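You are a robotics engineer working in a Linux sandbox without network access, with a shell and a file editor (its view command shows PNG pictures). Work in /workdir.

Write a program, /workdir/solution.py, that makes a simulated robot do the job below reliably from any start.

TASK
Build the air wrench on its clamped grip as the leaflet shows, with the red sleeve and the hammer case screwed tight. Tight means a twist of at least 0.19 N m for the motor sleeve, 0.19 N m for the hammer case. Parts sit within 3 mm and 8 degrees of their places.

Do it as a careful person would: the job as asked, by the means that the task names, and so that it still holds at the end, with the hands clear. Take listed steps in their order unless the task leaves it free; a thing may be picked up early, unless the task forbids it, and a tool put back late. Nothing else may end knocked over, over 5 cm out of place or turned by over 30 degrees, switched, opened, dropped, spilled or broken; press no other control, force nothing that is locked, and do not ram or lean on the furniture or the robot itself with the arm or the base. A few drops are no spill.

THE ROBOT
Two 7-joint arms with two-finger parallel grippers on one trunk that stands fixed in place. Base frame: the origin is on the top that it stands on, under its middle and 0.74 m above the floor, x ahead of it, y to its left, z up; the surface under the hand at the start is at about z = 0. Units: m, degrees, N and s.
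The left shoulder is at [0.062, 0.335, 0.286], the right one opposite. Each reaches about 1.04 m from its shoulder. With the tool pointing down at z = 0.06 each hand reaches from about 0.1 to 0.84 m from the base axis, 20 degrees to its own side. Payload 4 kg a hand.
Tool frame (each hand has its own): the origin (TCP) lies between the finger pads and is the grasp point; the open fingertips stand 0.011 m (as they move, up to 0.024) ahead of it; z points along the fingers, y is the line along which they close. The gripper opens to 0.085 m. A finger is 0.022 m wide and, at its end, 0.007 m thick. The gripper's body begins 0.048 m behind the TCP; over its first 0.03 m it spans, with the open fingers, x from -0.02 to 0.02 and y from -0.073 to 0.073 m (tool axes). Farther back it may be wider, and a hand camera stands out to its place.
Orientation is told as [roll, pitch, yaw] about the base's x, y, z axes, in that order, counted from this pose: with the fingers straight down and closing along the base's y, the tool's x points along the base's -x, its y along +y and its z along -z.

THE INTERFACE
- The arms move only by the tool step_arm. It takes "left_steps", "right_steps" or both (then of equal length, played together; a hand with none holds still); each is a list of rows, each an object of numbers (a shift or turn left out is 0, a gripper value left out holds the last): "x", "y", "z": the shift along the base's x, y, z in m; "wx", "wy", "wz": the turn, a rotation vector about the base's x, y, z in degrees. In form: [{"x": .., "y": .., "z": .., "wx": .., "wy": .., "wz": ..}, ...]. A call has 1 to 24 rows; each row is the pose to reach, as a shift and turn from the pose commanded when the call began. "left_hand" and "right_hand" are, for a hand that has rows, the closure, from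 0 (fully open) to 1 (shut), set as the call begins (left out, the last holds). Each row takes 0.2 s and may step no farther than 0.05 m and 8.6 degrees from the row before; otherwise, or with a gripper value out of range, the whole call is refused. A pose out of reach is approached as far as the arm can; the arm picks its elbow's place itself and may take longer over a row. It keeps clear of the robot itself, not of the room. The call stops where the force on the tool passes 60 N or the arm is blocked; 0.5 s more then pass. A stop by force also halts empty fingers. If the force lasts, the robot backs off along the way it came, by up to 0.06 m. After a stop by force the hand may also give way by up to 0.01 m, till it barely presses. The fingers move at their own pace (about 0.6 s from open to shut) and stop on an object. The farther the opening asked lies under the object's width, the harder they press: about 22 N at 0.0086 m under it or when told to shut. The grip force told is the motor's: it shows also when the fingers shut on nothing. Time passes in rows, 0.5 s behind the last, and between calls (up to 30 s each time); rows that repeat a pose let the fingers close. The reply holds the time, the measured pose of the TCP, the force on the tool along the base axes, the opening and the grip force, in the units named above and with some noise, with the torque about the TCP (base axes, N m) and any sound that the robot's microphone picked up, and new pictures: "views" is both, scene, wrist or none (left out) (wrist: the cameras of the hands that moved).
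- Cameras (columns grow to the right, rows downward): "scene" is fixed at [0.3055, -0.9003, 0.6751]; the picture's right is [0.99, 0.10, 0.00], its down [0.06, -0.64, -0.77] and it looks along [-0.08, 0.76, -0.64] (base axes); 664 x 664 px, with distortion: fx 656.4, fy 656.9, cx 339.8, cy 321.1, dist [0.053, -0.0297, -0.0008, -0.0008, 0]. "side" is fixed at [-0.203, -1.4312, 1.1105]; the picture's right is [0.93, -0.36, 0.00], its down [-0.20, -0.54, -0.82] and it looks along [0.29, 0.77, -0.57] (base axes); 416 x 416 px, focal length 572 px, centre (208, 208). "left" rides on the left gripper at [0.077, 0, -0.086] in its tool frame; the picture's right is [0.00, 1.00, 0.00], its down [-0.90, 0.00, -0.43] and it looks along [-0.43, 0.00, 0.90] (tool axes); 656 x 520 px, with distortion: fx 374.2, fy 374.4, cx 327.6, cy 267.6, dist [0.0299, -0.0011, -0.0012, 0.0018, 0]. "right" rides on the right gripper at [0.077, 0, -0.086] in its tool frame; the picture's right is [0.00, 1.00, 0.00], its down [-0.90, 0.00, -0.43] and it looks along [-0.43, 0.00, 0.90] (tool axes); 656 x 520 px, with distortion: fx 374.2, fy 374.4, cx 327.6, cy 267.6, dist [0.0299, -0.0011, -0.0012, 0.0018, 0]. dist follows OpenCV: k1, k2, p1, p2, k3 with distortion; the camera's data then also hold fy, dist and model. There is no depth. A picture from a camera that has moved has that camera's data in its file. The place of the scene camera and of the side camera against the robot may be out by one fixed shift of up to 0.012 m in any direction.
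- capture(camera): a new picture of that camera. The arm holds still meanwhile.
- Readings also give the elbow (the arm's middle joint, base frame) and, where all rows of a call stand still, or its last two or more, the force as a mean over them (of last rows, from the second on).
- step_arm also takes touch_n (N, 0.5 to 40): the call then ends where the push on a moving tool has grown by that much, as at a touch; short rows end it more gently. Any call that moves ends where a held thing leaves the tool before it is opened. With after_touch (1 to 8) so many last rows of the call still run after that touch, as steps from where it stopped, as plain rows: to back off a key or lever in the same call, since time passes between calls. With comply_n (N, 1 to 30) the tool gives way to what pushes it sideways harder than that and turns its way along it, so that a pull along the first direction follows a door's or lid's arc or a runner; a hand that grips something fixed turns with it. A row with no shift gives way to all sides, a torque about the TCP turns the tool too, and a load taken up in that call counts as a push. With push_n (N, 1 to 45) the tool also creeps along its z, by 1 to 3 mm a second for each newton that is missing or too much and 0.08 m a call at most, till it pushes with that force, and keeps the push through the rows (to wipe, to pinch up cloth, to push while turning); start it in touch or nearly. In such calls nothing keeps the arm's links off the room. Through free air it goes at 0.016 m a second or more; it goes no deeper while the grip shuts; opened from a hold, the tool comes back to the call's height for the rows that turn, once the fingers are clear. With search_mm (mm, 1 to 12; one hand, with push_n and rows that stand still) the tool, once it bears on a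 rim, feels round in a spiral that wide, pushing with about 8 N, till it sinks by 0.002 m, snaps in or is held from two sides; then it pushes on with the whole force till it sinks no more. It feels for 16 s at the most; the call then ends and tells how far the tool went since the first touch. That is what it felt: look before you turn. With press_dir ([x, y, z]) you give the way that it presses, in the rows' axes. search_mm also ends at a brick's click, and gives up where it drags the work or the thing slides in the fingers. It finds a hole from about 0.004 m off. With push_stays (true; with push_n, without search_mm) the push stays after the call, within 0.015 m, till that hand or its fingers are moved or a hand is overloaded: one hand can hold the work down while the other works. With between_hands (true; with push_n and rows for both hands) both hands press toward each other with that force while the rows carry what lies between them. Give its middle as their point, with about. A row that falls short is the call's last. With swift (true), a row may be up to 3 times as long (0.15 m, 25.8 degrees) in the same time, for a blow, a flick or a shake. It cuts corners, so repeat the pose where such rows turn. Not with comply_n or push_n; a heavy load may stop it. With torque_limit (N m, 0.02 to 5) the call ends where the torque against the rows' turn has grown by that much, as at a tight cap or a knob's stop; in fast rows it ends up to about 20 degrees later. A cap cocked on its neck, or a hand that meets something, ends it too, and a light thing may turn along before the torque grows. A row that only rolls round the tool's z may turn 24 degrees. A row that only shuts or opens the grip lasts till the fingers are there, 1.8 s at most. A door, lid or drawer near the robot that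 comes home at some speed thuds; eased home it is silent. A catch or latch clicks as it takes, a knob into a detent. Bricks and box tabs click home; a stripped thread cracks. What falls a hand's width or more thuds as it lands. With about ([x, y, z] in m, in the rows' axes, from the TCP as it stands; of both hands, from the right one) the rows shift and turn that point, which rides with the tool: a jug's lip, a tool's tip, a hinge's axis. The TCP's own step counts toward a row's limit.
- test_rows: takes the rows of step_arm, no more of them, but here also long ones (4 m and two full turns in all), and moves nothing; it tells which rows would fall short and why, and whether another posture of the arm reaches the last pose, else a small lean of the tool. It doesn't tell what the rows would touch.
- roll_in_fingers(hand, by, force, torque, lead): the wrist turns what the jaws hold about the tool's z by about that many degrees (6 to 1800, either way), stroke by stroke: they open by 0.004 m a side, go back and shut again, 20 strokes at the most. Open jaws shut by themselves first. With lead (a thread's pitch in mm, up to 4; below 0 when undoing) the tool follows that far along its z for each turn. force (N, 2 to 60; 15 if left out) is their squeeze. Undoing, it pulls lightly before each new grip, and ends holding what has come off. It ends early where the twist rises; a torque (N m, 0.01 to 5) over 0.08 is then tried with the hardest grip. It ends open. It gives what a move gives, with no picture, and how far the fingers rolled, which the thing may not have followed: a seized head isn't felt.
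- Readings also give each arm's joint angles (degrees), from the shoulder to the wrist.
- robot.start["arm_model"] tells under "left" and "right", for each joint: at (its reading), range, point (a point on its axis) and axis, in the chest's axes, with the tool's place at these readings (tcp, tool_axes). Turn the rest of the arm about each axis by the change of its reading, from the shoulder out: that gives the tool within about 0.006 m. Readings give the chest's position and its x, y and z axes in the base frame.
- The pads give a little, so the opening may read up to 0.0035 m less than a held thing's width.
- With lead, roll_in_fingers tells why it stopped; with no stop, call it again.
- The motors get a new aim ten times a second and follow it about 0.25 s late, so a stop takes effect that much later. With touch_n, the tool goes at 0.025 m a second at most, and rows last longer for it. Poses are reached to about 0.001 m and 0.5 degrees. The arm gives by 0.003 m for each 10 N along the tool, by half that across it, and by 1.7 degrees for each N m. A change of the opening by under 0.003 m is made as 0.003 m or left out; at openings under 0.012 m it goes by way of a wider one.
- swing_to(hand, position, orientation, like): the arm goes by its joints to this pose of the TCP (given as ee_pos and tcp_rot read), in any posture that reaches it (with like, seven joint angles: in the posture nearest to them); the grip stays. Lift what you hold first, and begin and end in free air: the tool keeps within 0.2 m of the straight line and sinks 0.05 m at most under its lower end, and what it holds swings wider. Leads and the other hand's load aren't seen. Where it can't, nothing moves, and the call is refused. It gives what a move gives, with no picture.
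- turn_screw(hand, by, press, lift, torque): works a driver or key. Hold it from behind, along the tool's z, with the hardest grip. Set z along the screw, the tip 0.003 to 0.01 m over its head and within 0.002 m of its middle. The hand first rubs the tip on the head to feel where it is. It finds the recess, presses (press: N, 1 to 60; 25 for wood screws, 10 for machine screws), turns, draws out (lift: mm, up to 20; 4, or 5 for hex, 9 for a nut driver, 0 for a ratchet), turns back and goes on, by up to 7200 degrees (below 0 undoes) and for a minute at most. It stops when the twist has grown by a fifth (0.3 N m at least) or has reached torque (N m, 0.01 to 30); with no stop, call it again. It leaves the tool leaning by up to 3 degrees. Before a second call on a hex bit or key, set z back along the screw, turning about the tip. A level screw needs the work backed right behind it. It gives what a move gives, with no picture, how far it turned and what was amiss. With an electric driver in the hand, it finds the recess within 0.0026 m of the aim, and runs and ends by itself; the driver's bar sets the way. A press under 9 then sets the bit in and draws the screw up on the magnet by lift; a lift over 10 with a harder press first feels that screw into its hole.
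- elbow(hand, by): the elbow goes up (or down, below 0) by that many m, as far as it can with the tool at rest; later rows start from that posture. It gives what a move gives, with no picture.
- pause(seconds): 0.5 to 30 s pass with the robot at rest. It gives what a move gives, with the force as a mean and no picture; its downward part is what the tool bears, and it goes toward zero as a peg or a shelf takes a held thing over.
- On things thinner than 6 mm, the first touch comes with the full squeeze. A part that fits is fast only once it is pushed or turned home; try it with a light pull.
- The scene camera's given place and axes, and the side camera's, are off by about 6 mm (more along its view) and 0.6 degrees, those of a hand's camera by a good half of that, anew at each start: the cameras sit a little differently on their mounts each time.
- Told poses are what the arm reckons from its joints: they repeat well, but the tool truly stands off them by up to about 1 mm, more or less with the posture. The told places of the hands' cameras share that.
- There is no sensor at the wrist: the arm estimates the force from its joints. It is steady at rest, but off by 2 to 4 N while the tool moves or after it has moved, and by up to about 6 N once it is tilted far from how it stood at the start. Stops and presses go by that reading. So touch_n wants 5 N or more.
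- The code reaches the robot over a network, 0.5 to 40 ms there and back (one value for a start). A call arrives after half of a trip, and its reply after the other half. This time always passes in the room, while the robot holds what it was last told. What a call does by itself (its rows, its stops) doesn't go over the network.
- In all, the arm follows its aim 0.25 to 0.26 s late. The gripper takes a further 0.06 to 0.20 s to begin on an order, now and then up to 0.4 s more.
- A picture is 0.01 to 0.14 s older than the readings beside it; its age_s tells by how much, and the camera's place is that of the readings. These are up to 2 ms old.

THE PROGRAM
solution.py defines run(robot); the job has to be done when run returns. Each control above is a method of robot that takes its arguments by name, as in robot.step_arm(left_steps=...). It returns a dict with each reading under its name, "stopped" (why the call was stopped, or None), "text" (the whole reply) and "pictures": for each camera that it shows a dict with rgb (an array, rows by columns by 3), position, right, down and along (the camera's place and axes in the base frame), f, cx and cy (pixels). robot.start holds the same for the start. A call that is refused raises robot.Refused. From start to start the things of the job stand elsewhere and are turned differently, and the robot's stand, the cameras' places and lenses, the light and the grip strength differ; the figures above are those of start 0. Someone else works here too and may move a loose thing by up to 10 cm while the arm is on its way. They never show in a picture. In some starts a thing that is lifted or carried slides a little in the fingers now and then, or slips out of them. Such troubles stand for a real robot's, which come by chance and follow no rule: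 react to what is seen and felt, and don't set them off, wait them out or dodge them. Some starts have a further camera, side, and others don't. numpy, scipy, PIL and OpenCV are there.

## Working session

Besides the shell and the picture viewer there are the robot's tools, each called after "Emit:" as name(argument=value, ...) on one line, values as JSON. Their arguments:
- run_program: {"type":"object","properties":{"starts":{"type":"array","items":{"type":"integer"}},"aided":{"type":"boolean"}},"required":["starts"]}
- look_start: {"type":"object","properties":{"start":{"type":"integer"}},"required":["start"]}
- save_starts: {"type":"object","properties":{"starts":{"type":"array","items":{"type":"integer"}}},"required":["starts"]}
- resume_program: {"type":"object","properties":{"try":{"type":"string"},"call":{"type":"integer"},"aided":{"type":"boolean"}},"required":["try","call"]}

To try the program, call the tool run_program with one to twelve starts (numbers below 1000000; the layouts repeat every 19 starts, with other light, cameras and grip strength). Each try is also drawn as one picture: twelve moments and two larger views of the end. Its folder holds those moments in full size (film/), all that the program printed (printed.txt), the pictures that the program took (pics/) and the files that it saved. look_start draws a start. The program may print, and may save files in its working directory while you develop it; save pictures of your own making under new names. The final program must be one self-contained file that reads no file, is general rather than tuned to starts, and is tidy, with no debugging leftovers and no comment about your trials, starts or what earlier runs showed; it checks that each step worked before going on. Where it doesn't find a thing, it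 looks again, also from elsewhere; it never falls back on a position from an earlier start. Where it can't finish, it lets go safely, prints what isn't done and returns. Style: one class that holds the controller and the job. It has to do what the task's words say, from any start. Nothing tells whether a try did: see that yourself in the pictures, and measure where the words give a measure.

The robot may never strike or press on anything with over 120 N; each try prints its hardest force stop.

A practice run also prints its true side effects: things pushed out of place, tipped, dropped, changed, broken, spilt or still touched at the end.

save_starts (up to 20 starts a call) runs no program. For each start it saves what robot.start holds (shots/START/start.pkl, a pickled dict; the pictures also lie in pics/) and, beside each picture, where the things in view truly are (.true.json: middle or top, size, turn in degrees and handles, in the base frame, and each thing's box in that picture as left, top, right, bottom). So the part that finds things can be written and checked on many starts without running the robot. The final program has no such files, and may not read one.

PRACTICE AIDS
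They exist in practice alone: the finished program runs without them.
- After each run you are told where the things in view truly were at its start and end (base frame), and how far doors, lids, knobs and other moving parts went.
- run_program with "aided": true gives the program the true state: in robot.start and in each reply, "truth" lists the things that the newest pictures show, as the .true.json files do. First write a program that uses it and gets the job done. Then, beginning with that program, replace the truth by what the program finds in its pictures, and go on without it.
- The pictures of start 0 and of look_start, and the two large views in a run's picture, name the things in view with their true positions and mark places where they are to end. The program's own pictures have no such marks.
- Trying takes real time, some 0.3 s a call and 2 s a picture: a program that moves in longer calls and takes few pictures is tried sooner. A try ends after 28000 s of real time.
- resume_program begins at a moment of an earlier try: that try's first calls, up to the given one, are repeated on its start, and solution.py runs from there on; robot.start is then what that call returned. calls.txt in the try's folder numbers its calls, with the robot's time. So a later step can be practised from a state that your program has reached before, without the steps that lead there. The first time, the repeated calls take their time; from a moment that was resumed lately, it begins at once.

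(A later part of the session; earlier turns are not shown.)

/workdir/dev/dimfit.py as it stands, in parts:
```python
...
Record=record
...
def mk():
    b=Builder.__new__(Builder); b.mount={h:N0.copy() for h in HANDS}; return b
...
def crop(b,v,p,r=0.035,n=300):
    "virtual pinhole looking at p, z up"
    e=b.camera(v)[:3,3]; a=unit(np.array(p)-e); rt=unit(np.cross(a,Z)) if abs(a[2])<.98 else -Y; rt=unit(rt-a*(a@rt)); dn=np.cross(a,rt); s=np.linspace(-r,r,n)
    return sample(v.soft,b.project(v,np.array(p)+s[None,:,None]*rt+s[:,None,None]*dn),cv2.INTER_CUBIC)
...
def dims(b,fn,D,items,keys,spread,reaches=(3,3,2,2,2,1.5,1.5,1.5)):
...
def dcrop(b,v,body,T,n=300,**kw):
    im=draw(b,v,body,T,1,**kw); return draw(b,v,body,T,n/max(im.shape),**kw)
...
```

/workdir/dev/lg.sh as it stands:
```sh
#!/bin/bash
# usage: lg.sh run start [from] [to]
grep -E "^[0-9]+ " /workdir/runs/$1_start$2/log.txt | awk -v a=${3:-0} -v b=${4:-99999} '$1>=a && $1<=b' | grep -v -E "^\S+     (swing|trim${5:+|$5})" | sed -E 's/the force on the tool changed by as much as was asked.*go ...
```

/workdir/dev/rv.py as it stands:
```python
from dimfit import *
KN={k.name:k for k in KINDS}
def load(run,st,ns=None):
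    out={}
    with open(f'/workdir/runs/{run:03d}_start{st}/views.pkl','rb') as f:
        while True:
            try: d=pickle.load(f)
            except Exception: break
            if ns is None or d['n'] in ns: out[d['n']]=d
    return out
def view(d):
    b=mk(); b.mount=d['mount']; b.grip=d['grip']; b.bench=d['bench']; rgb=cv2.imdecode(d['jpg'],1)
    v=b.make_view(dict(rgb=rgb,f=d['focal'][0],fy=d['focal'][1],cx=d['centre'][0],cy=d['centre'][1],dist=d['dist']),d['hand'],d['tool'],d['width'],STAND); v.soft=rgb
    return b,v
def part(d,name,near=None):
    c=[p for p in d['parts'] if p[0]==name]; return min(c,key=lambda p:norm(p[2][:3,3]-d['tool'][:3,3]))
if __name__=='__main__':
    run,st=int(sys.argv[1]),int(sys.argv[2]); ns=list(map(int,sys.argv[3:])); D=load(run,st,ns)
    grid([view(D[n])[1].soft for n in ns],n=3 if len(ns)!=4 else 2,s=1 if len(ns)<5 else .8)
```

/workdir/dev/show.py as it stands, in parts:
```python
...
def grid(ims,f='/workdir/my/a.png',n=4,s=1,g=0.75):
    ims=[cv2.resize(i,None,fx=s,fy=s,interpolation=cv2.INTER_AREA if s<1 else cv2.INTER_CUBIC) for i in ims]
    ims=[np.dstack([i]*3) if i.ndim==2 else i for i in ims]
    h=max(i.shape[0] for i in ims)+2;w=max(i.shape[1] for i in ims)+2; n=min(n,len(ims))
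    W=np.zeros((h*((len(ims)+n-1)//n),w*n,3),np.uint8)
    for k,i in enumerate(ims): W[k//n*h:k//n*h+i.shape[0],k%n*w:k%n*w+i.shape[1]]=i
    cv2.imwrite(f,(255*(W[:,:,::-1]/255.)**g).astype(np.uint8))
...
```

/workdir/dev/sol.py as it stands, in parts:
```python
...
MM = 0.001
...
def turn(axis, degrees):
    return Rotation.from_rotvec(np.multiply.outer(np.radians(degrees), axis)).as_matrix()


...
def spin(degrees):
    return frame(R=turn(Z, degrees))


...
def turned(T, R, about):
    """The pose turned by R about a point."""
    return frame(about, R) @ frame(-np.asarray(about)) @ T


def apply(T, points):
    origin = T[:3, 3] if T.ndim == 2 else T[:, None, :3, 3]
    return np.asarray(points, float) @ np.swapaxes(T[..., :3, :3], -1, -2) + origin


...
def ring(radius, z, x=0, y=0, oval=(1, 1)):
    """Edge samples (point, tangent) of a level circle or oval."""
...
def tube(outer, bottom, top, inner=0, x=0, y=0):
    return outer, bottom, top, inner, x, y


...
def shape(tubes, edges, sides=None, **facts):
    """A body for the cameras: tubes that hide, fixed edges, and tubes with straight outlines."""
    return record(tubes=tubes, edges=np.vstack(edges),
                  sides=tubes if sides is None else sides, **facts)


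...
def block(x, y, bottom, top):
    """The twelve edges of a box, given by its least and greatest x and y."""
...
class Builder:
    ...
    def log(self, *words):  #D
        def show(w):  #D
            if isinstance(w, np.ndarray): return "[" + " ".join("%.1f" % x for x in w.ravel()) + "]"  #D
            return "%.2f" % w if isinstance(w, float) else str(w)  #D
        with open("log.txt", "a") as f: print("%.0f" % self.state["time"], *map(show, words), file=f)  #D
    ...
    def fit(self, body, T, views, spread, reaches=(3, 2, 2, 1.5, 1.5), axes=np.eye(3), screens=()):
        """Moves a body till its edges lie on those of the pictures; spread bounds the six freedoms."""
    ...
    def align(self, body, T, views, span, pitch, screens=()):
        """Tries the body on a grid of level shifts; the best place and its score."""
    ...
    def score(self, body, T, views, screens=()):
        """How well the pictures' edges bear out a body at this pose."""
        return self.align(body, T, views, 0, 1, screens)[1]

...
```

View /workdir/my/a.png

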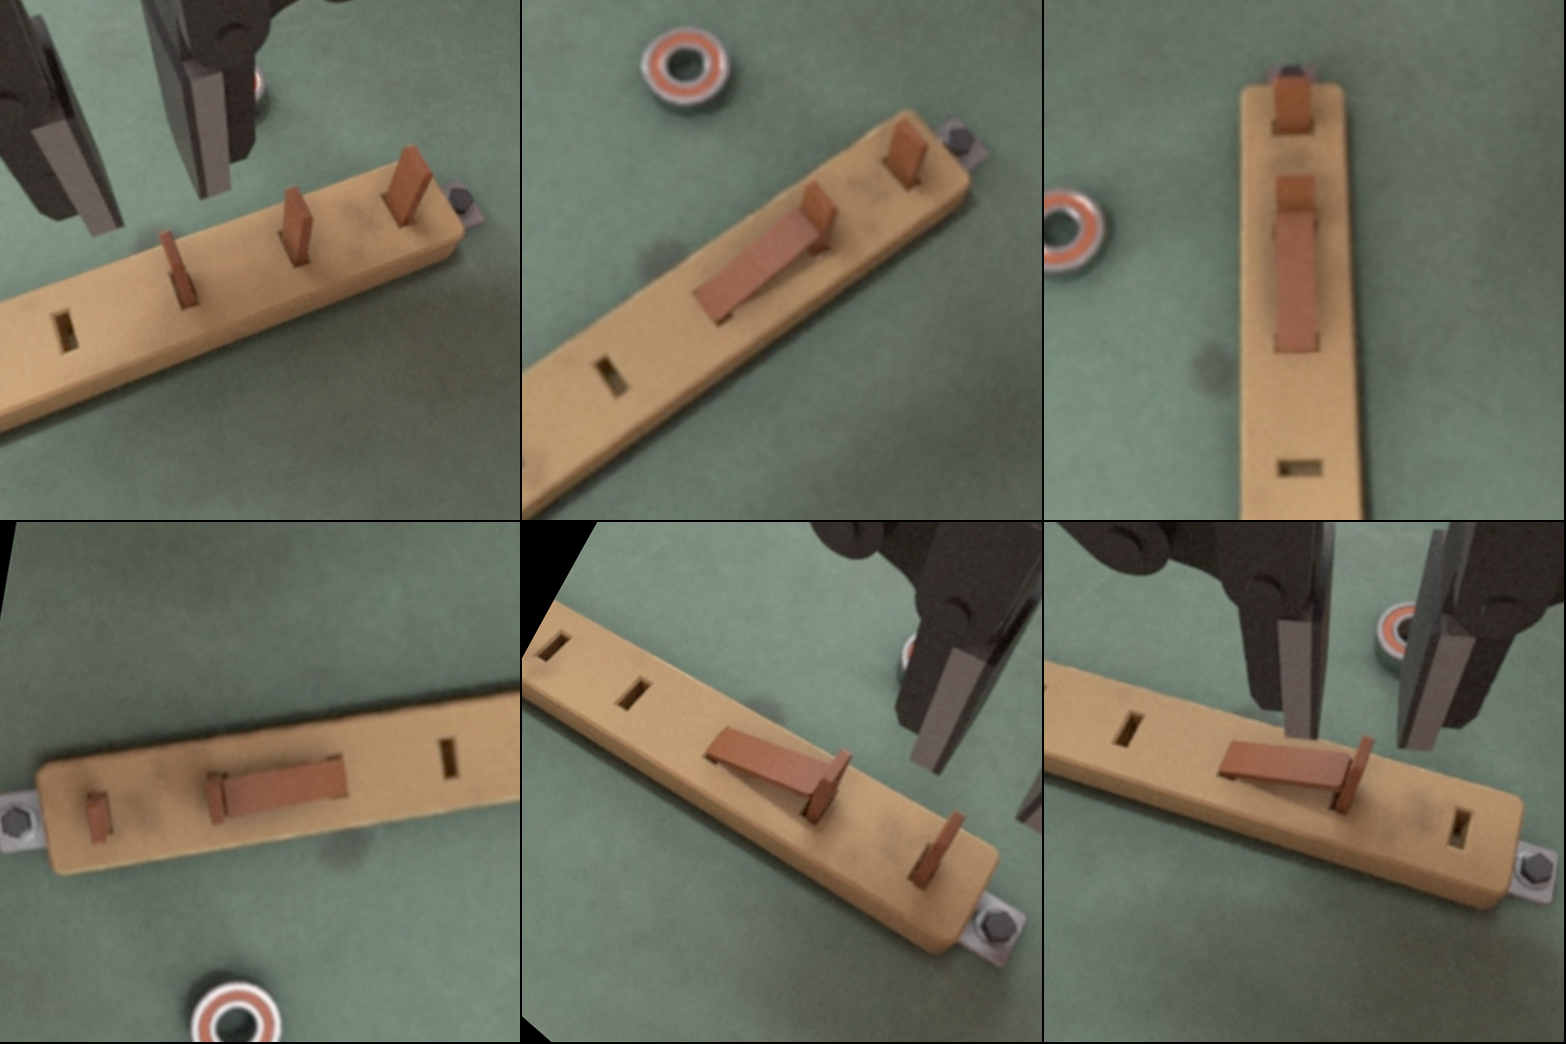

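```bash
cd /workdir/runs; for s in 0 1 3 12 13 14 15 16 17 18; do d=011_start$s; echo "$s $(stat -c %y $d/solution.py | cut -c12-19) $(stat -c %y $d/log.txt | cut -c12-19) sim $(tail -1 $d/log.txt | cut -d' ' -f1) calls $(wc -l < $d/calls.txt) pics $(ls $d/pics/*.png | wc -l)"; done; du -sh /workdir/runs; df -h /workdir | tail -1; head -5 011_start17/calls.txt; ls -l --time-style=full-iso 011_start17/pics | awk '{print $7,$9}' | sed -n '1,400p' | awk 'NR%30==0'
```

```text
0 14:15:45 16:58:28 sim 2802 calls 1095 pics 212
1 14:14:27 14:49:32 sim 1373 calls 646 pics 125
3 14:14:25 14:35:18 sim 787 calls 510 pics 85
12 14:14:26 15:45:28 sim 2602 calls 936 pics 220
13 14:15:00 14:44:46 sim 1078 calls 541 pics 96
14 14:15:42 14:37:08 sim 760 calls 307 pics 59
15 14:15:00 14:36:37 sim 778 calls 315 pics 58
16 14:15:02 15:08:32 sim 2159 calls 712 pics 192
17 14:14:27 14:43:43 sim 1039 calls 526 pics 90
18 14:14:58 14:50:20 sim 1148 calls 593 pics 102
1.4G	/workdir/runs
/dev/vda        252G  2.9G   79G   4% /
1 5.8 s swing_to
2 12.8 s swing_to
3 14.9 s swing_to
4 14.9 s capture
5 17.5 s swing_to
00:00:00.000000000 035_right.json
00:00:00.000000000 139_right.json
00:00:00.000000000 245_left.json
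00:00:00.000000000 365_right.json
00:00:00.000000000 472_left.json
00:00:00.000000000 577_right.json
```

```bash
cd /workdir/dev; cat > t1.py <<'E'
from rv import *
ims=[]
for st,ns in ((0,[77,79]),(12,[83,85]),(13,[77,79]),(17,[77]),(18,[78]),(16,[78,80,81,82,83,84]),(1,[100,102])):
    D=load(11,st,ns)
    for n in ns:
        b,v=view(D[n]); P=[p for p in D[n]['parts'] if p[0]=='anvil']; c=apply(P[0][2],[0,0,.04]) if P else np.array([.259,.04,.013])
        im=crop(b,v,c,0.05,390); cv2.putText(im,f'{st}/{n}',(5,20),0,.6,(255,255,0),2); ims.append(im)
grid(ims,n=4)
E
python3 t1.py
```

```text
(no output)
```

View /workdir/my/a.png

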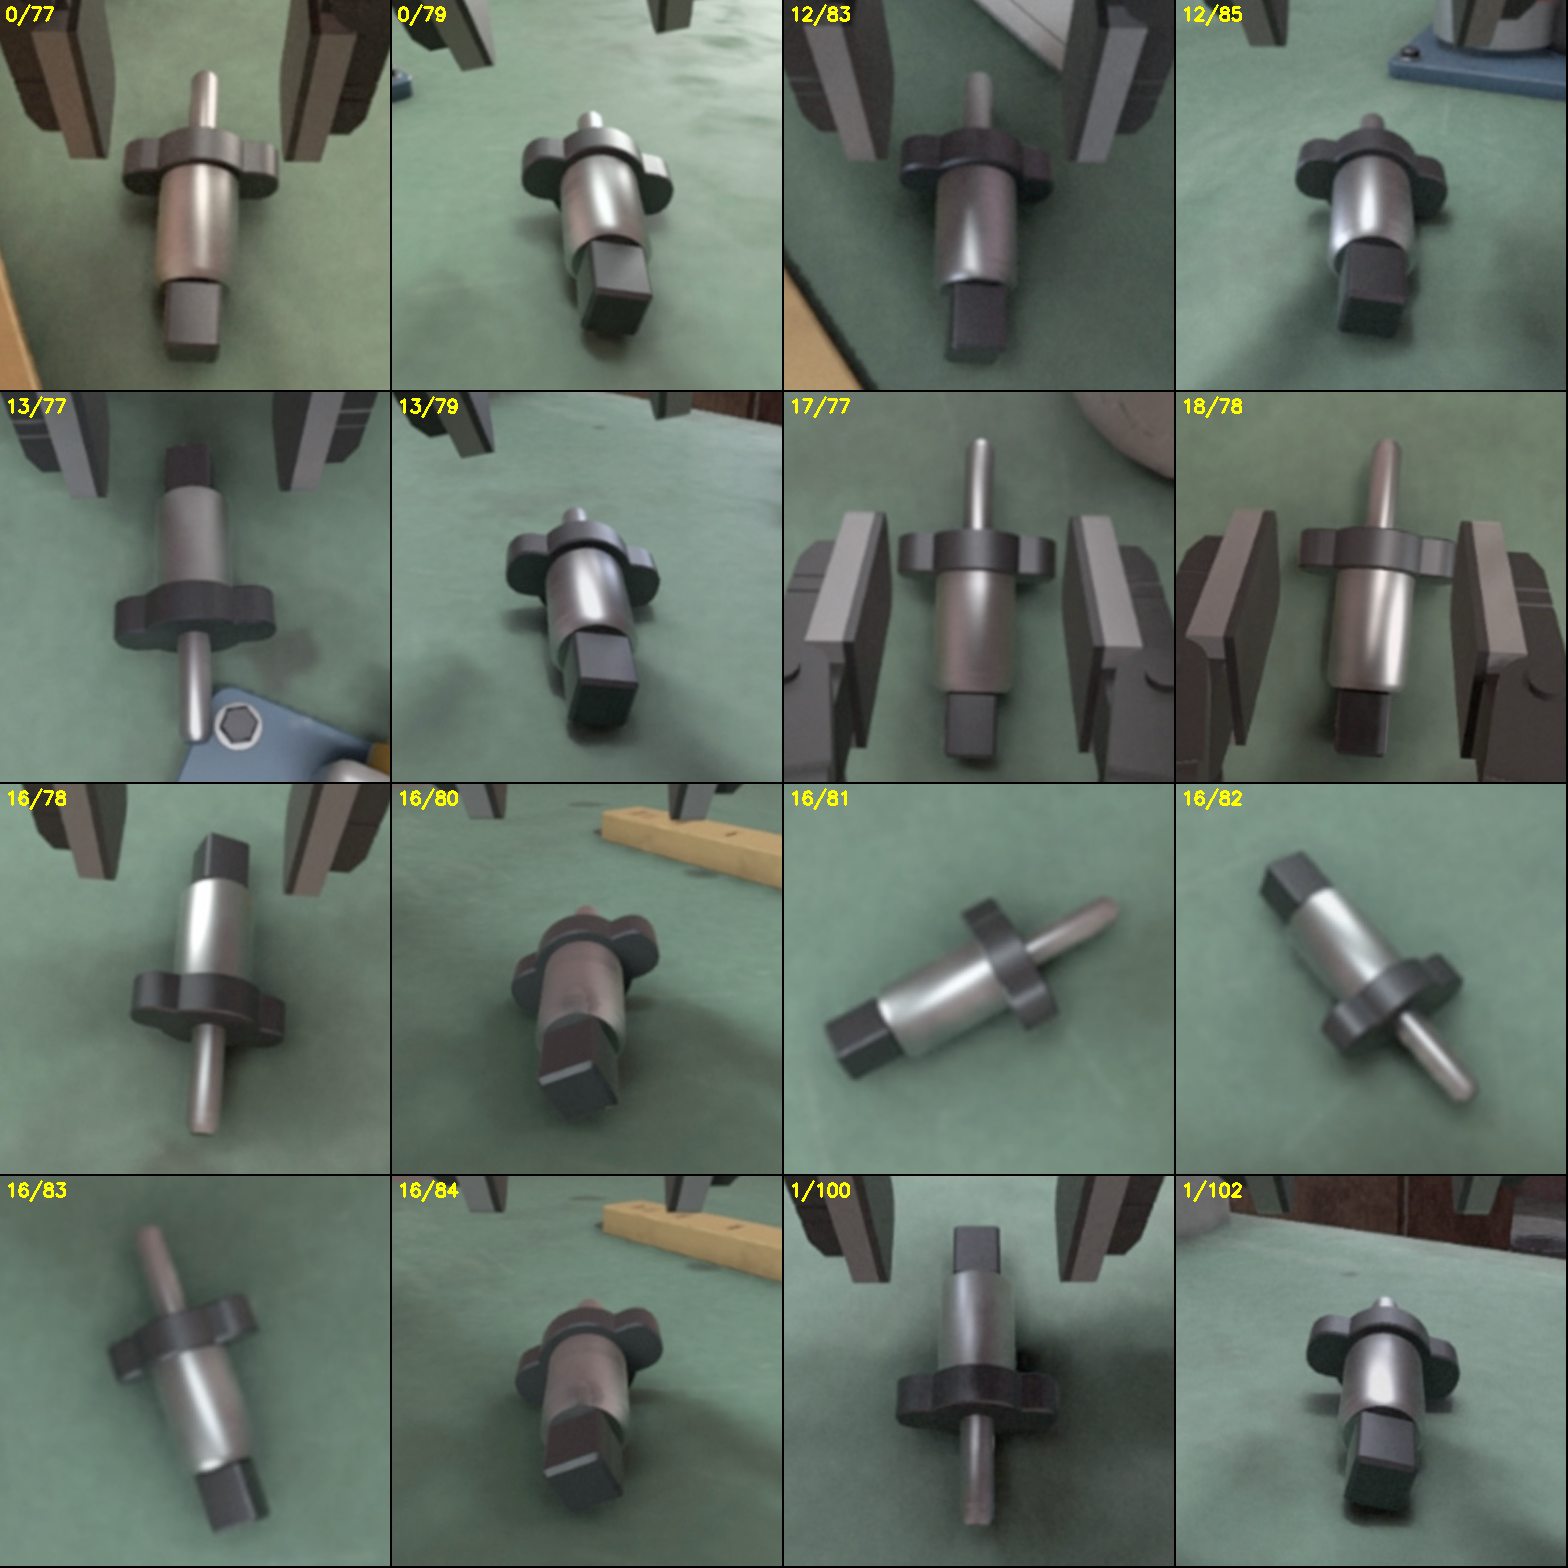

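```bash
cd /workdir/dev; for s in 1 13 17; do echo "== $s"; ./lg.sh 011 $s | awk '/PICK case/{p=1} p' | cut -c1-170 | head -50; done; cat > t1.py <<'E'
from rv import *
ims=[]
for st,ns in ((17,[82,83,84,85,86]),(1,[105,106,107,108,109,110,111,112,113,114,115])):
    D=load(11,st,ns)
    for n in ns:
        if n not in D: continue
        b,v=view(D[n]); P=[p[2] for p in D[n]['parts'] if p[0]=='case']+([D[n]['tool']@D[n]['held'][1]] if D[n]['held'] else [])
        if not P: continue
        c=apply(P[0],[0,0,.04])
        im=crop(b,v,c,0.06,390); cv2.putText(im,f'{st}/{n}',(5,20),0,.6,(255,255,0),2); ims.append(im)
grid(ims[:12],n=4)
E
python3 t1.py
```

```text
== 1
1047 PICK case 94.20 [179.9 -342.4 27.8] left 55.40 [270.0 -105.0] 9.29 68.40 [260.0 40.0 27.8]
1063     look 105
1063   seen case 0.30 [-0.7 -1.1] [0.0 0.0 0.3]
1067   at [0.3 -0.1 0.1] False False
1068   shut 54.90 [-0.2 0.2] [-1.9 -0.3 -0.4]
1080     look 106
1080   held 0.32
1084   down True [0.3 -0.0 -0.0] [0.3 -0.3 0.4]
1087 PICK case 94.20 [260.0 40.0 27.8] right 54.50 [90.0 55.0] 12.26 67.50 [280.0 120.0 40.4]
1097     look 107
1097   seen case 0.20 [2.6 2.7] [0.0 0.0 0.2]
1100   at [0.2 -0.1 -0.2] False False
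1102   shut 54.20 [-0.0 -0.1] [-2.4 4.3 -0.3]
1114     look 108
1114   held 0.19
1118   down True [0.4 0.5 1.7] [1.1 -0.8 -1.3]
1121 PICK case 0.00 [280.0 120.0 40.4] right 54.50  0.02 67.50 None
1131     look 109
1131   seen case 0.17 [-0.2 0.9] 
1131 MISHAP the case is not where it was
1134 SEEK ['case'] [280.0 120.0 40.4]
1135     look 110
1140     look 111
1148     look 112
1148 SEEK ['case'] [310.0 80.0]
1170     look 113
1174     look 114
1183     look 115
1183 SEEK ['case'] [310.0 250.0]
1214     look 116
1219     look 117
1228     look 118
1228   FOUND case 0.27 0.60765725 [280.0 120.4 40.4] 0.00
1228 PICK case 0.00 [280.0 120.4 40.4] left 54.50 [140.0 0.0] 0.01 67.50 None
1248     look 119
1248   seen case 0.20 [2.9 -1.6] 
1253   at [-0.2 0.0 -0.2] False False
1254   shut 54.90 [0.1 -0.0 -0.0] [-0.1 -1.0 -1.4]
1262     look 120
1262   held 0.03
1262   SLID 0.22 [-0.2 0.0 -0.4] [0.0 -4.4 -0.0]
1262   sight 0.70 [-0.8 -0.8] 
1273   in True 113.47 want 111.50 [1.5 -1.4] [1.0 0.5 -1.1]
1338   screw 173.30 None est position: [-0.0, -0.0001, 0.2857] chest axes: [[1.0, 0.0,], [0.0, 1.0,], [0.0, 0.0, 1.0]] stops so far: 1 fingers rolled: 920.0 strokes: 6
1364   screw 174.30 the twist at the wrist rose to the torque asked for ], [0.0, 1.0,], [0.0, 0.0, 1.0]] stops so far: 1 fingers rolled: 143.0 strokes: 3 stopped: the twi
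1367     look 121
1367   check 0.16 0.00 else 0.12 6.00
== 13
850 PICK case 94.20 [608.9 -447.5 27.8] right 54.50 [270.0 -55.0 8.0] 13.72 67.50 [180.0 0.0 40.4]
868     look 85
868   seen case 0.24 [-1.5 -1.4] [0.0 -0.0 -0.0]
874 STOP right  [7.9 -3.0 13.5] [620.2 -446.5 54.7] -0.36, 0.22, 0.24]
874 MISHAP the right arm was held up
876 STOP right  [-8.2 2.8 -12.8] [612.0 -443.7 81.9]  44.4]
876 MISHAP the right arm was held up
878 PICK case 94.20 [607.5 -449.0 27.8] right 54.50 [90.0 90.0] 7.67 67.50 [260.0 40.0 27.8]
891     look 86
891   seen case 0.22 [-3.4 4.9] [-0.0 -0.0 -0.1]
894   at [0.1 -0.4 -0.4] False False
896   shut 54.50 [0.1 -0.3 -0.2] [-1.0 0.6 0.5]
905     look 87
905   held 0.14
909   down True [0.3 0.2 -0.0] [-2.2 0.0 0.4]
912 PICK case 94.20 [260.0 40.0 27.8] left 54.50 [90.0 50.0] 12.07 67.50 [140.0 -160.0 40.4]
922     look 88
922   seen case 0.27 [0.3 0.5] [-0.0 -0.0 0.1]
926   at [0.1 0.0 -0.1] False False
927   shut 54.70 [-0.2 0.0 -0.2] [0.6 0.4 -2.9]
930 REFUSED it found no way there; nothing moved [15.5 36.1 -1.2 129.7 -63.5 48.4 -18.8] [57.2 24.3 0.0 131.0 -104.0 39.0 148.0]
941     look 89
941   held 0.18
941   SLID 0.25 [-3.9 0.1 4.7] [0.0 1.3 -0.0]
945   down False [0.1 -0.0 -5.0] [-1.6 0.4 -1.2]
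948 PICK case 0.00 [140.0 -160.0 40.4] left 54.50 [120.0 0.0] 0.01 67.50 None
958     look 90
958   seen case 0.22 [1.1 1.2] 
962   at [-0.1 0.1 -0.1] False False
964   shut 54.70 [0.1 0.0 0.1] [-4.1 -0.6 -0.8]
970     look 91
970   held 0.21
970   sight 0.74 [-0.5 0.1] 
982   in False 111.32 want 111.50 [0.5 -0.1] [-1.7 1.3 3.8]
1044   screw 169.50 None 0.345, 0.7059] chest position: [0.0001, -0.0, 0.2858] chest axes: [[1.0, 0.0,], [0.0, 1.0,], [0.0, 0.0, 1.0]] fingers rolled: 920.0 strokes: 6
1070   screw 168.80 the twist at the wrist rose to the torque asked for xes: [[1.0, 0.0,], [0.0, 1.0,], [0.0, 0.0, 1.0]] fingers rolled: 143.0 strokes: 3 stopped: the twi
1072     look 92
1072   check 0.14 0.00 else 0.14 5.00
== 17
863 PICK case 94.20 [511.8 -272.3 27.8] right 54.50 [90.0 55.0] 12.35 67.50 [160.0 140.0 40.4]
872     look 82
872   seen case 0.27 [0.2 -0.3] [-0.0 -0.0 0.1]
876   at [-0.3 0.3 -0.6] False False
878   shut 54.70 [-0.3 -0.2 -0.1] [-2.0 -0.9 -0.9]
894     look 83
894   held 0.15
898   down True [-0.6 0.2 1.2] [-4.5 -1.9 -0.3]
901 PICK case 0.00 [160.0 140.0 40.4] right 54.50  0.02 67.50 None
911     look 84
911   seen case 0.18 [0.9 0.8] 
914   at [0.1 -0.1 -0.2] False False
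916   shut 54.70 [0.1 0.2 0.1] [-0.9 1.8 -1.2]
922     look 85
922   held 0.24
922   sight 0.75 [-0.9 -1.7] 
934   in True 111.24 want 111.50 [1.2 2.0] [-0.1 2.9 -1.4]
1002   screw 167.30 None .173, 0.6717] chest position: [-0.0002, -0.0, 0.2857] chest axes: [[1.0, 0.0,], [0.0, 1.0,], [0.0, 0.0, 1.0]] fingers rolled: 930.0 strokes: 6
1028   screw 167.50 the twist at the wrist rose to the torque asked for xes: [[1.0, 0.0,], [0.0, 1.0,], [0.0, 0.0, 1.0]] fingers rolled: 142.0 strokes: 3 stopped: the twi
1030     look 86
1030   check 0.19 1.00 else 0.17 5.00
```

View /workdir/my/a.png

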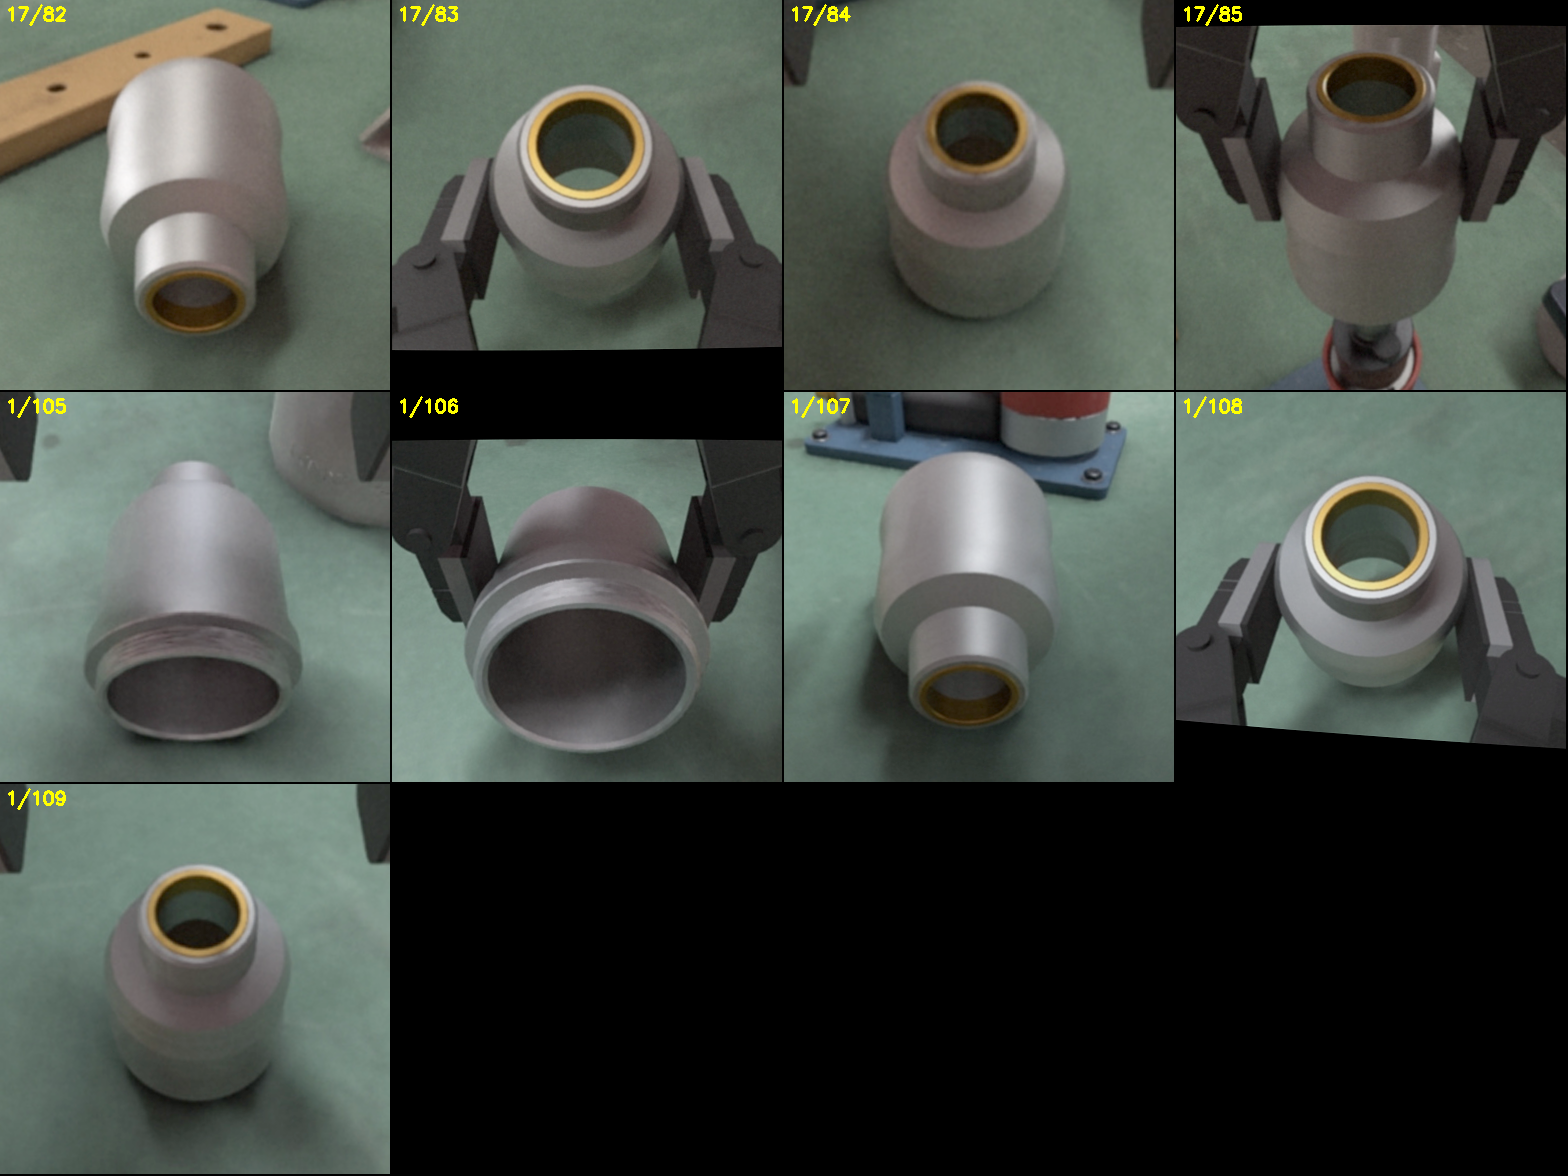

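```bash
cd /workdir/dev; cat >> rv.py <<'E'
def seen_views(run,st,name,key='seen'):
    L=open(f'/workdir/runs/{run:03d}_start{st}/log.txt').read().split('\n'); ns=[int(L[k-1].split()[-1]) for k,l in enumerate(L) if f'  {key} {name}' in l]
    return list(load(run,st,ns).values())
def bake(d):
    b,v=view(d); v.tool0=v.tool; v.tool=v.tool@d['mount'][d['hand']]@inv(N0); return v
E
cat > t2.py <<'E'
from rv import *
b=mk()
def fn(d):
    tubes=[tube(d.rt,0,d.z1,d.ri),tube(d.rc,d.z1,d.z2,d.ri),tube(d.rb,d.z2,d.z3,d.ri),tube(21,d.z3,d.z3+3.5,d.r2),tube(d.rn,d.z3,d.h,d.r2)]
    edges=[ring(d.r0,0),ring(d.ri,0),ring(d.rc,d.z1),ring(d.rb,d.z3),ring(d.rn,d.z4),ring(d.rn,d.z5),ring(d.r1,d.h),ring(d.r2,d.z6)]
    return shape(tubes,edges,[tubes[0],tubes[1],tube(d.rb,d.z2+8,d.z3),tube(d.rn,d.z4,d.z5)])
D=dict(rt=26.2,z1=8,ri=23,rc=29.8,z2=13,rb=27.3,z3=58,rn=15.45,h=82,r0=25.5,z4=66,z5=81,r1=13.3,r2=10.5,z6=81)
items=[]
for st in (0,1,12,13,17,18):
    for d in seen_views(11,st,'case')[:3]:
        v=bake(d); T=part(d,'case')[2]; body=fn(Record(**D))
        T=b.align(body,T,[v],.005,.0005)[0]; T,m=b.fit(body,T,[v],[.003,.003,.0003,.3,.3,3]); print(st,d['n'],round(T[2,2],2),round(m,2),round(b.score(body,T,[v]),2))
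        if m>.3: items.append([T,[v]])
for _ in range(2): dims(b,fn,D,items,['rt','z1','ri','rc','rb','z3','rn','h','r0','z4','z5','r1','r2','z6'],[.002,.002,.0003,.3,.3,2])
body=fn(Record(**D)); print([round(b.score(body,T,V),2) for T,V in items])
grid([dcrop(b,V[0],body,T,390) for T,V in items][:12],n=4)
E
python3 t2.py
```

```text
0 85 -0.08 0.44 0.26
0 87 1.0 0.47 0.24
0 97 1.0 0.47 0.25
1 105 -0.07 0.41 0.26
1 107 -0.07 0.35 0.2
1 109 1.0 0.46 0.24
12 90 -0.08 0.36 0.21
12 92 -0.07 0.38 0.23
12 94 1.0 0.42 0.23
13 85 -0.08 0.39 0.25
13 86 -0.08 0.35 0.23
13 88 -0.07 0.44 0.29
17 82 -0.07 0.42 0.27
17 84 1.0 0.45 0.23
18 82 -0.07 0.38 0.29
18 84 -0.08 0.42 0.31
18 86 1.0 0.42 0.27
{'rt': 26.15, 'z1': 7.64, 'ri': 22.93, 'rc': 29.92, 'z2': 13, 'rb': 27.46, 'z3': 56.21, 'rn': 15.77, 'h': 81.06, 'r0': 25.1, 'z4': 63.61, 'z5': 79.79, 'r1': 13.32, 'r2': 10.6, 'z6': 80.11} res 0.42 17 17
{'rt': 26.15, 'z1': 7.47, 'ri': 22.87, 'rc': 29.92, 'z2': 13, 'rb': 27.51, 'z3': 55.27, 'rn': 15.83, 'h': 80.83, 'r0': 25.23, 'z4': 63.2, 'z5': 79.68, 'r1': 13.31, 'r2': 10.64, 'z6': 79.86} res 0.43 17 17
[np.float64(0.32), np.float64(0.28), np.float64(0.28), np.float64(0.31), np.float64(0.15), np.float64(0.25), np.float64(0.27), np.float64(0.25), np.float64(0.28), np.float64(0.27), np.float64(0.29), np.float64(0.35), np.float64(0.31), np.float64(0.28), np.float64(0.3), np.float64(0.3), np.float64(0.34)]
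```

View /workdir/my/a.png

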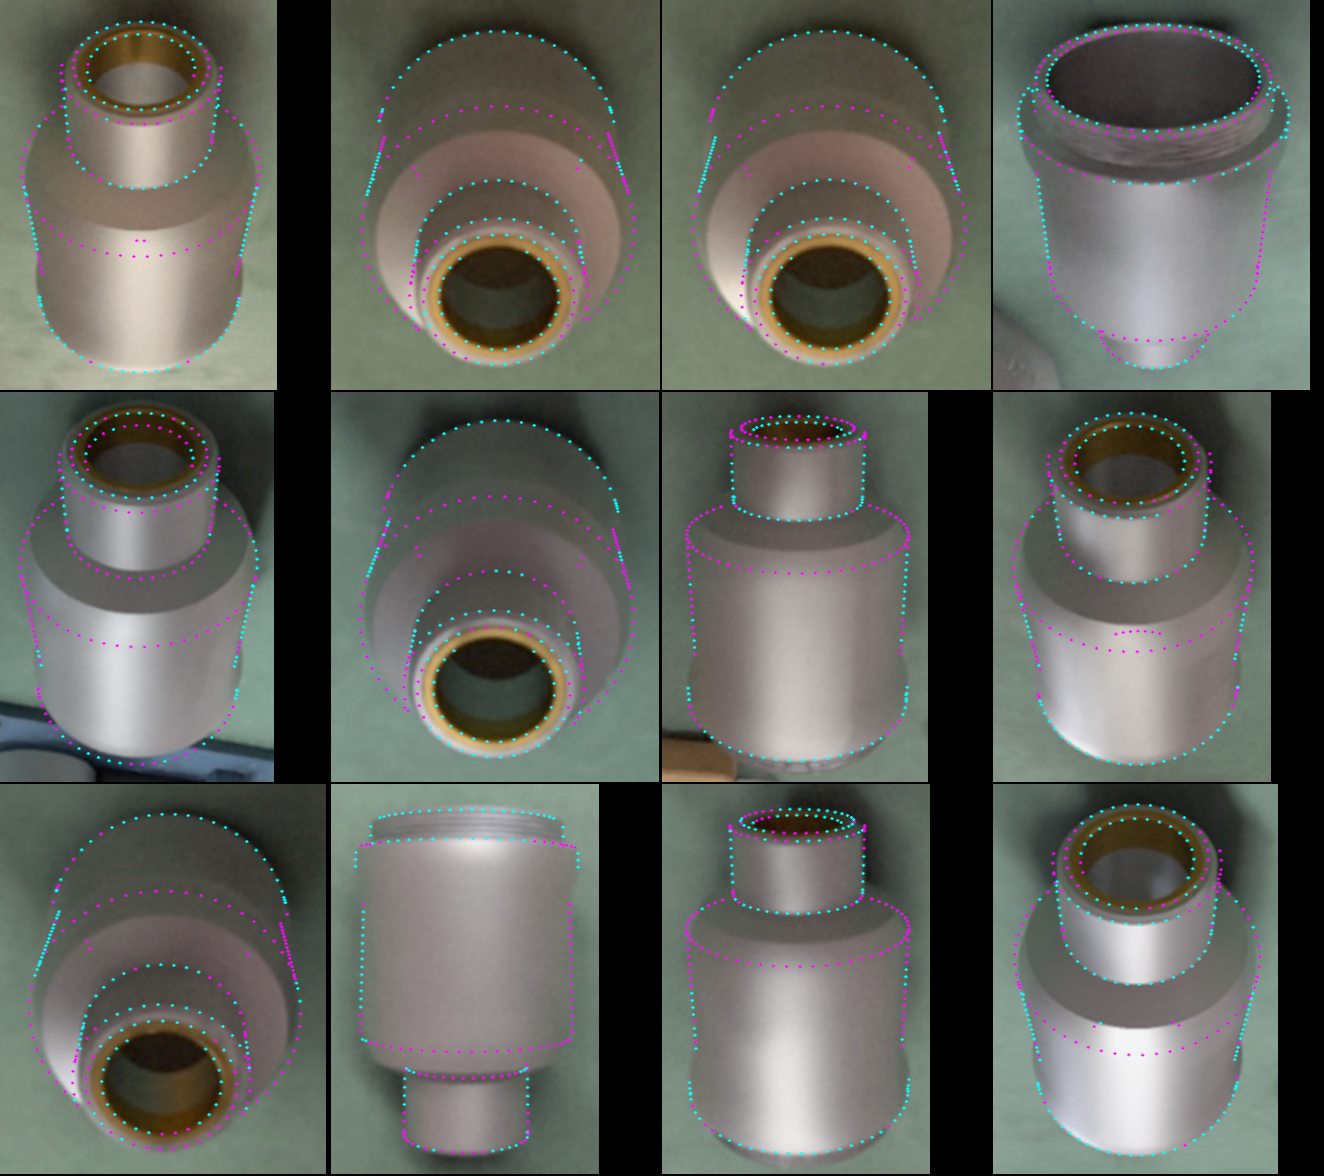

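```bash
cd /workdir/dev; cat > t2.py <<'E'
from rv import *
b=mk()
def fn(d):
    tubes=[tube(d.rt,0,d.z1,d.ri),tube(d.rc,d.z1,d.z2,d.ri),tube(d.rb,d.z2,d.z3,d.ri),tube(d.rk,d.z3,d.zk,d.r2),tube(d.rn,d.zk,d.h,d.r2)]
    edges=[ring(d.r0,0),ring(d.ri,0),ring(d.rc,d.z1),ring(d.rk,d.zk),ring(d.rn,d.z4),ring(d.rn,d.z5),ring(d.r1,d.h),ring(d.r2,d.z6)]
    return shape(tubes,edges,[tubes[0],tubes[1],tube(d.rb,d.z2+8,d.z3),tube(d.rn,d.z4,d.z5)])
D=dict(rt=26.15,z1=7.6,ri=22.9,rc=29.9,z2=13,rb=27.5,z3=53,rk=24.5,zk=60,rn=15.7,h=81,r0=25.2,z4=63.6,z5=79.8,r1=13.3,r2=10.6,z6=80.2)
items=[]
for st in (0,1,12,13,17,18):
    for d in seen_views(11,st,'case')[:3]:
        v=bake(d); T0=part(d,'case')[2]; body=fn(Record(**D))
        T=b.align(body,T0,[v],.006,.0005)[0]; T,m=b.fit(body,T,[v],[.003,.003,.0001,.1,.1,3]); print(st,d['n'],round(T[2,2],2),round(m,2),round(b.score(body,T,[v]),2),end=' | ')
        if m>.3: items.append([T,[v]])
print()
for _ in range(3): dims(b,fn,D,items,['rt','z1','ri','rc','rb','rk','zk','rn','h','r0','z4','z5','r1','r2','z6'],[.002,.002,.00002,.05,.05,2],reaches=(4,3,3,2,2,1.5,1.5))
body=fn(Record(**D)); print(np.array([b.score(body,T,V) for T,V in items]), np.array([T[2,3]/MM for T,V in items]), np.array([np.degrees(np.arccos(T[2,2].clip(-1,1))) for T,V in items]))
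grid([dcrop(b,V[0],body,T,300) for T,V in items][:15],n=5)
E
python3 t2.py
```

```text
0 85 -0.07 0.54 0.34 | 0 87 1.0 0.58 0.38 | 0 97 1.0 0.59 0.38 | 1 105 -0.07 0.5 0.32 | 1 107 -0.07 0.38 0.26 | 1 109 1.0 0.53 0.31 | 12 90 -0.07 0.47 0.32 | 12 92 -0.07 0.49 0.31 | 12 94 1.0 0.54 0.35 | 13 85 -0.07 0.48 0.33 | 13 86 -0.07 0.52 0.35 | 13 88 -0.07 0.61 0.4 | 17 82 -0.07 0.52 0.36 | 17 84 1.0 0.59 0.38 | 18 82 -0.07 0.47 0.34 | 18 84 -0.07 0.5 0.38 | 18 86 1.0 0.5 0.35 | 
{'rt': 26.13, 'z1': 7.92, 'ri': 24.03, 'rc': 29.82, 'z2': 13, 'rb': 27.46, 'z3': 53, 'rk': 24.13, 'zk': 60.73, 'rn': 15.62, 'h': 81.59, 'r0': 24.03, 'z4': 64.13, 'z5': 80.11, 'r1': 13.03, 'r2': 10.57, 'z6': 80.55} res 0.38 17 17
{'rt': 26.12, 'z1': 7.86, 'ri': 24.14, 'rc': 29.81, 'z2': 13, 'rb': 27.44, 'z3': 53, 'rk': 24.12, 'zk': 60.62, 'rn': 15.62, 'h': 81.21, 'r0': 24.14, 'z4': 63.92, 'z5': 79.96, 'r1': 12.72, 'r2': 10.53, 'z6': 80.43} res 0.38 17 17
{'rt': 26.12, 'z1': 7.91, 'ri': 24.19, 'rc': 29.8, 'z2': 13, 'rb': 27.45, 'z3': 53, 'rk': 24.13, 'zk': 60.7, 'rn': 15.52, 'h': 80.95, 'r0': 24.19, 'z4': 63.91, 'z5': 80.0, 'r1': 12.45, 'r2': 10.55, 'z6': 80.57} res 0.35 17 17
[0.38 0.4  0.4  0.41 0.4  0.31 0.38 0.37 0.38 0.33 0.37 0.45 0.41 0.39 0.38 0.38 0.39] [30.74 -0.58 -0.57 30.8  30.66 -0.61 30.86 30.72 -0.6  30.88 30.85 30.79 30.82 -0.58 30.87 30.85 -0.62] [94.24  0.36  0.35 93.93 94.73  0.23 94.26 94.32  0.37 94.1  94.17 94.13 94.29  0.43 94.05 94.34  0.39]
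```

View /workdir/my/a.png

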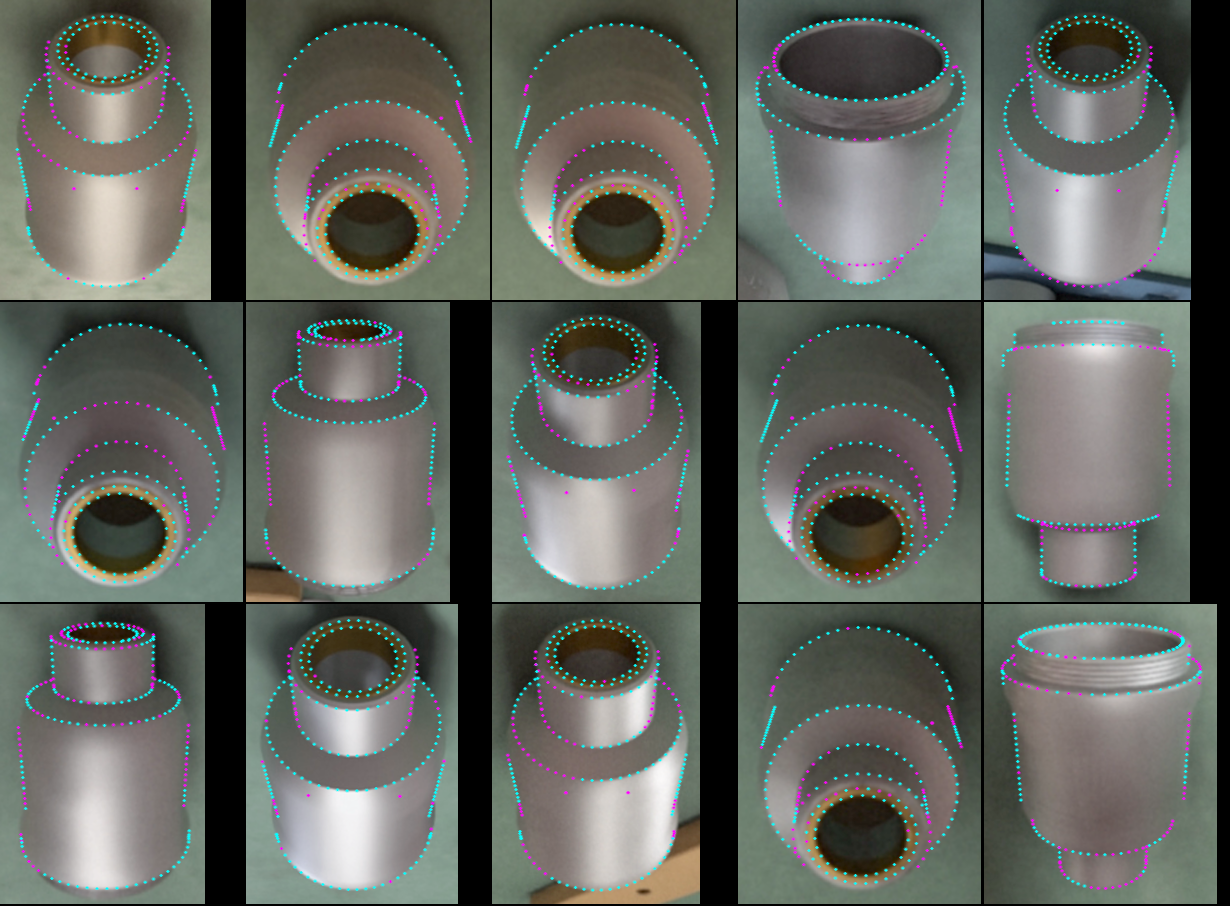

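```bash
cd /workdir/dev; cat > t2.py <<'E'
from rv import *
b=mk()
def outside_of(e,circles):
    k=np.ones(len(e),bool)
    for r,x in circles: k&=np.hypot(e[:,0]/MM-x,e[:,1]/MM)>r
    return e[k]
def fn(d):
    tubes=[tube(d.rp,0,d.z1),tube(d.rh,d.z1,d.z2),tube(d.rs,d.z2,d.z3),tube(d.q,d.z3,d.h)]+[tube(d.rl,d.z1,d.z2,0,x) for x in(-d.xl,d.xl)]
    edges=[ring(d.r0,d.z0),ring(d.rs,d.z2),ring(d.rs,d.z3)]
    for z in(d.z1,d.z2):
        e=ring(d.rh,z); edges.append(e[abs(e[:,0]/MM)<d.rh*0.8])
        for s in(-1,1):
            e=ring(d.rl,z,s*d.xl); edges.append(e[s*(e[:,0]/MM-s*d.xl)>-0.15*d.rl])
    edges+=block((-d.q,d.q),(-d.q,d.q),d.z3,d.h)
    return shape(tubes,edges,[tube(d.rp,d.z0+.5,d.z1),tube(d.rs,d.z2,d.z3)]+tubes[4:])
D=dict(rp=3.8,z0=1,r0=3.3,z1=27,z2=37,z3=65,h=81.5,rh=13,rs=10,q=6.35,rl=7,xl=13.5)
items=[]
def best(body,T0,V):
    tr=[]
    for roll in range(-30,31,6):
        for yaw in(-6,-3,0,3,6):
            tr.append(b.align(body,turned(T0@spin(roll),turn(Z,yaw),apply(T0,[0,0,.04])),V,.006,.0005))
    T=max(tr,key=lambda t:t[1])[0]; return b.fit(body,T,V,[.003,.003,.0005,3,3,3])
body=fn(Record(**D))
for st in (0,1,12,13,16,17,18):
    for d in seen_views(11,st,'anvil')[:2]:
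        v=bake(d); T0=part(d,'anvil')[2]
        T,m=best(body,T0,[v]); print(st,d['n'],round(m,2),round(b.score(body,T,[v]),2),end=' | ')
        if st==16 and d['n']==80:
            V=[v]+[bake(x) for x in load(11,16,[81,82,83,84,85,86,87]).values()]; T,m=best(body,T,V); items.append([T,V])
        elif m>.3: items.append([T,[v]])
print()
for _ in range(3): dims(b,fn,D,items,['rp','z0','z1','z3','h','rh','rs','q','rl','xl'],[.002,.002,.0002,2,2,2],reaches=(3,3,2,2,1.5,1.5))
body=fn(Record(**D)); print(np.array([b.score(body,T,V) for T,V in items]), np.array([apply(T,[0,0,.032])[2]/MM for T,V in items]), np.array([np.degrees(np.arccos(T[2,2].clip(-1,1))) for T,V in items]),np.array([np.degrees(np.arcsin(T[2,0].clip(-1,1))) for T,V in items]),sep='\n')
grid([dcrop(b,v,body,T,300) for T,V in items for v in V[:3]][:15],n=5)
E
python3 t2.py
```

```text
0 77 0.58 0.41 | 0 79 0.66 0.41 | 1 100 0.67 0.42 | 1 102 0.64 0.42 | 12 83 0.54 0.32 | 12 85 0.59 0.39 | 13 77 0.55 0.34 | 13 79 0.65 0.41 | 16 78 0.59 0.39 | 16 80 0.58 0.38 | 17 77 0.59 0.33 | 18 78 0.58 0.35 | 
{'rp': 3.88, 'z0': 1.0, 'r0': 3.3, 'z1': 27.31, 'z2': 37, 'z3': 66.0, 'h': 81.64, 'rh': 12.68, 'rs': 9.97, 'q': 6.14, 'rl': 6.77, 'xl': 13.59} res 0.33 12 19
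{'rp': 3.89, 'z0': 1.01, 'r0': 3.3, 'z1': 27.27, 'z2': 37, 'z3': 66.24, 'h': 81.53, 'rh': 12.66, 'rs': 9.97, 'q': 6.09, 'rl': 6.78, 'xl': 13.57} res 0.33 12 19
{'rp': 3.89, 'z0': 1.01, 'r0': 3.3, 'z1': 27.29, 'z2': 37, 'z3': 66.45, 'h': 81.39, 'rh': 12.71, 'rs': 9.99, 'q': 6.1, 'rl': 6.79, 'xl': 13.59} res 0.35 12 19
[0.47 0.43 0.42 0.42 0.36 0.39 0.33 0.41 0.4  0.4  0.39 0.42]
[13.2  13.62 13.79 13.85 13.65 13.22 13.33 13.83 13.44 13.24 13.1  13.33]
[97.1  95.79 96.23 95.45 97.45 97.31 96.26 95.66 96.18 96.03 97.62 97.08]
[  1.45 -13.85  -1.78 -13.48 -10.59 -11.02  -9.99 -11.54  20.92  23.62   0.36   1.15]
```

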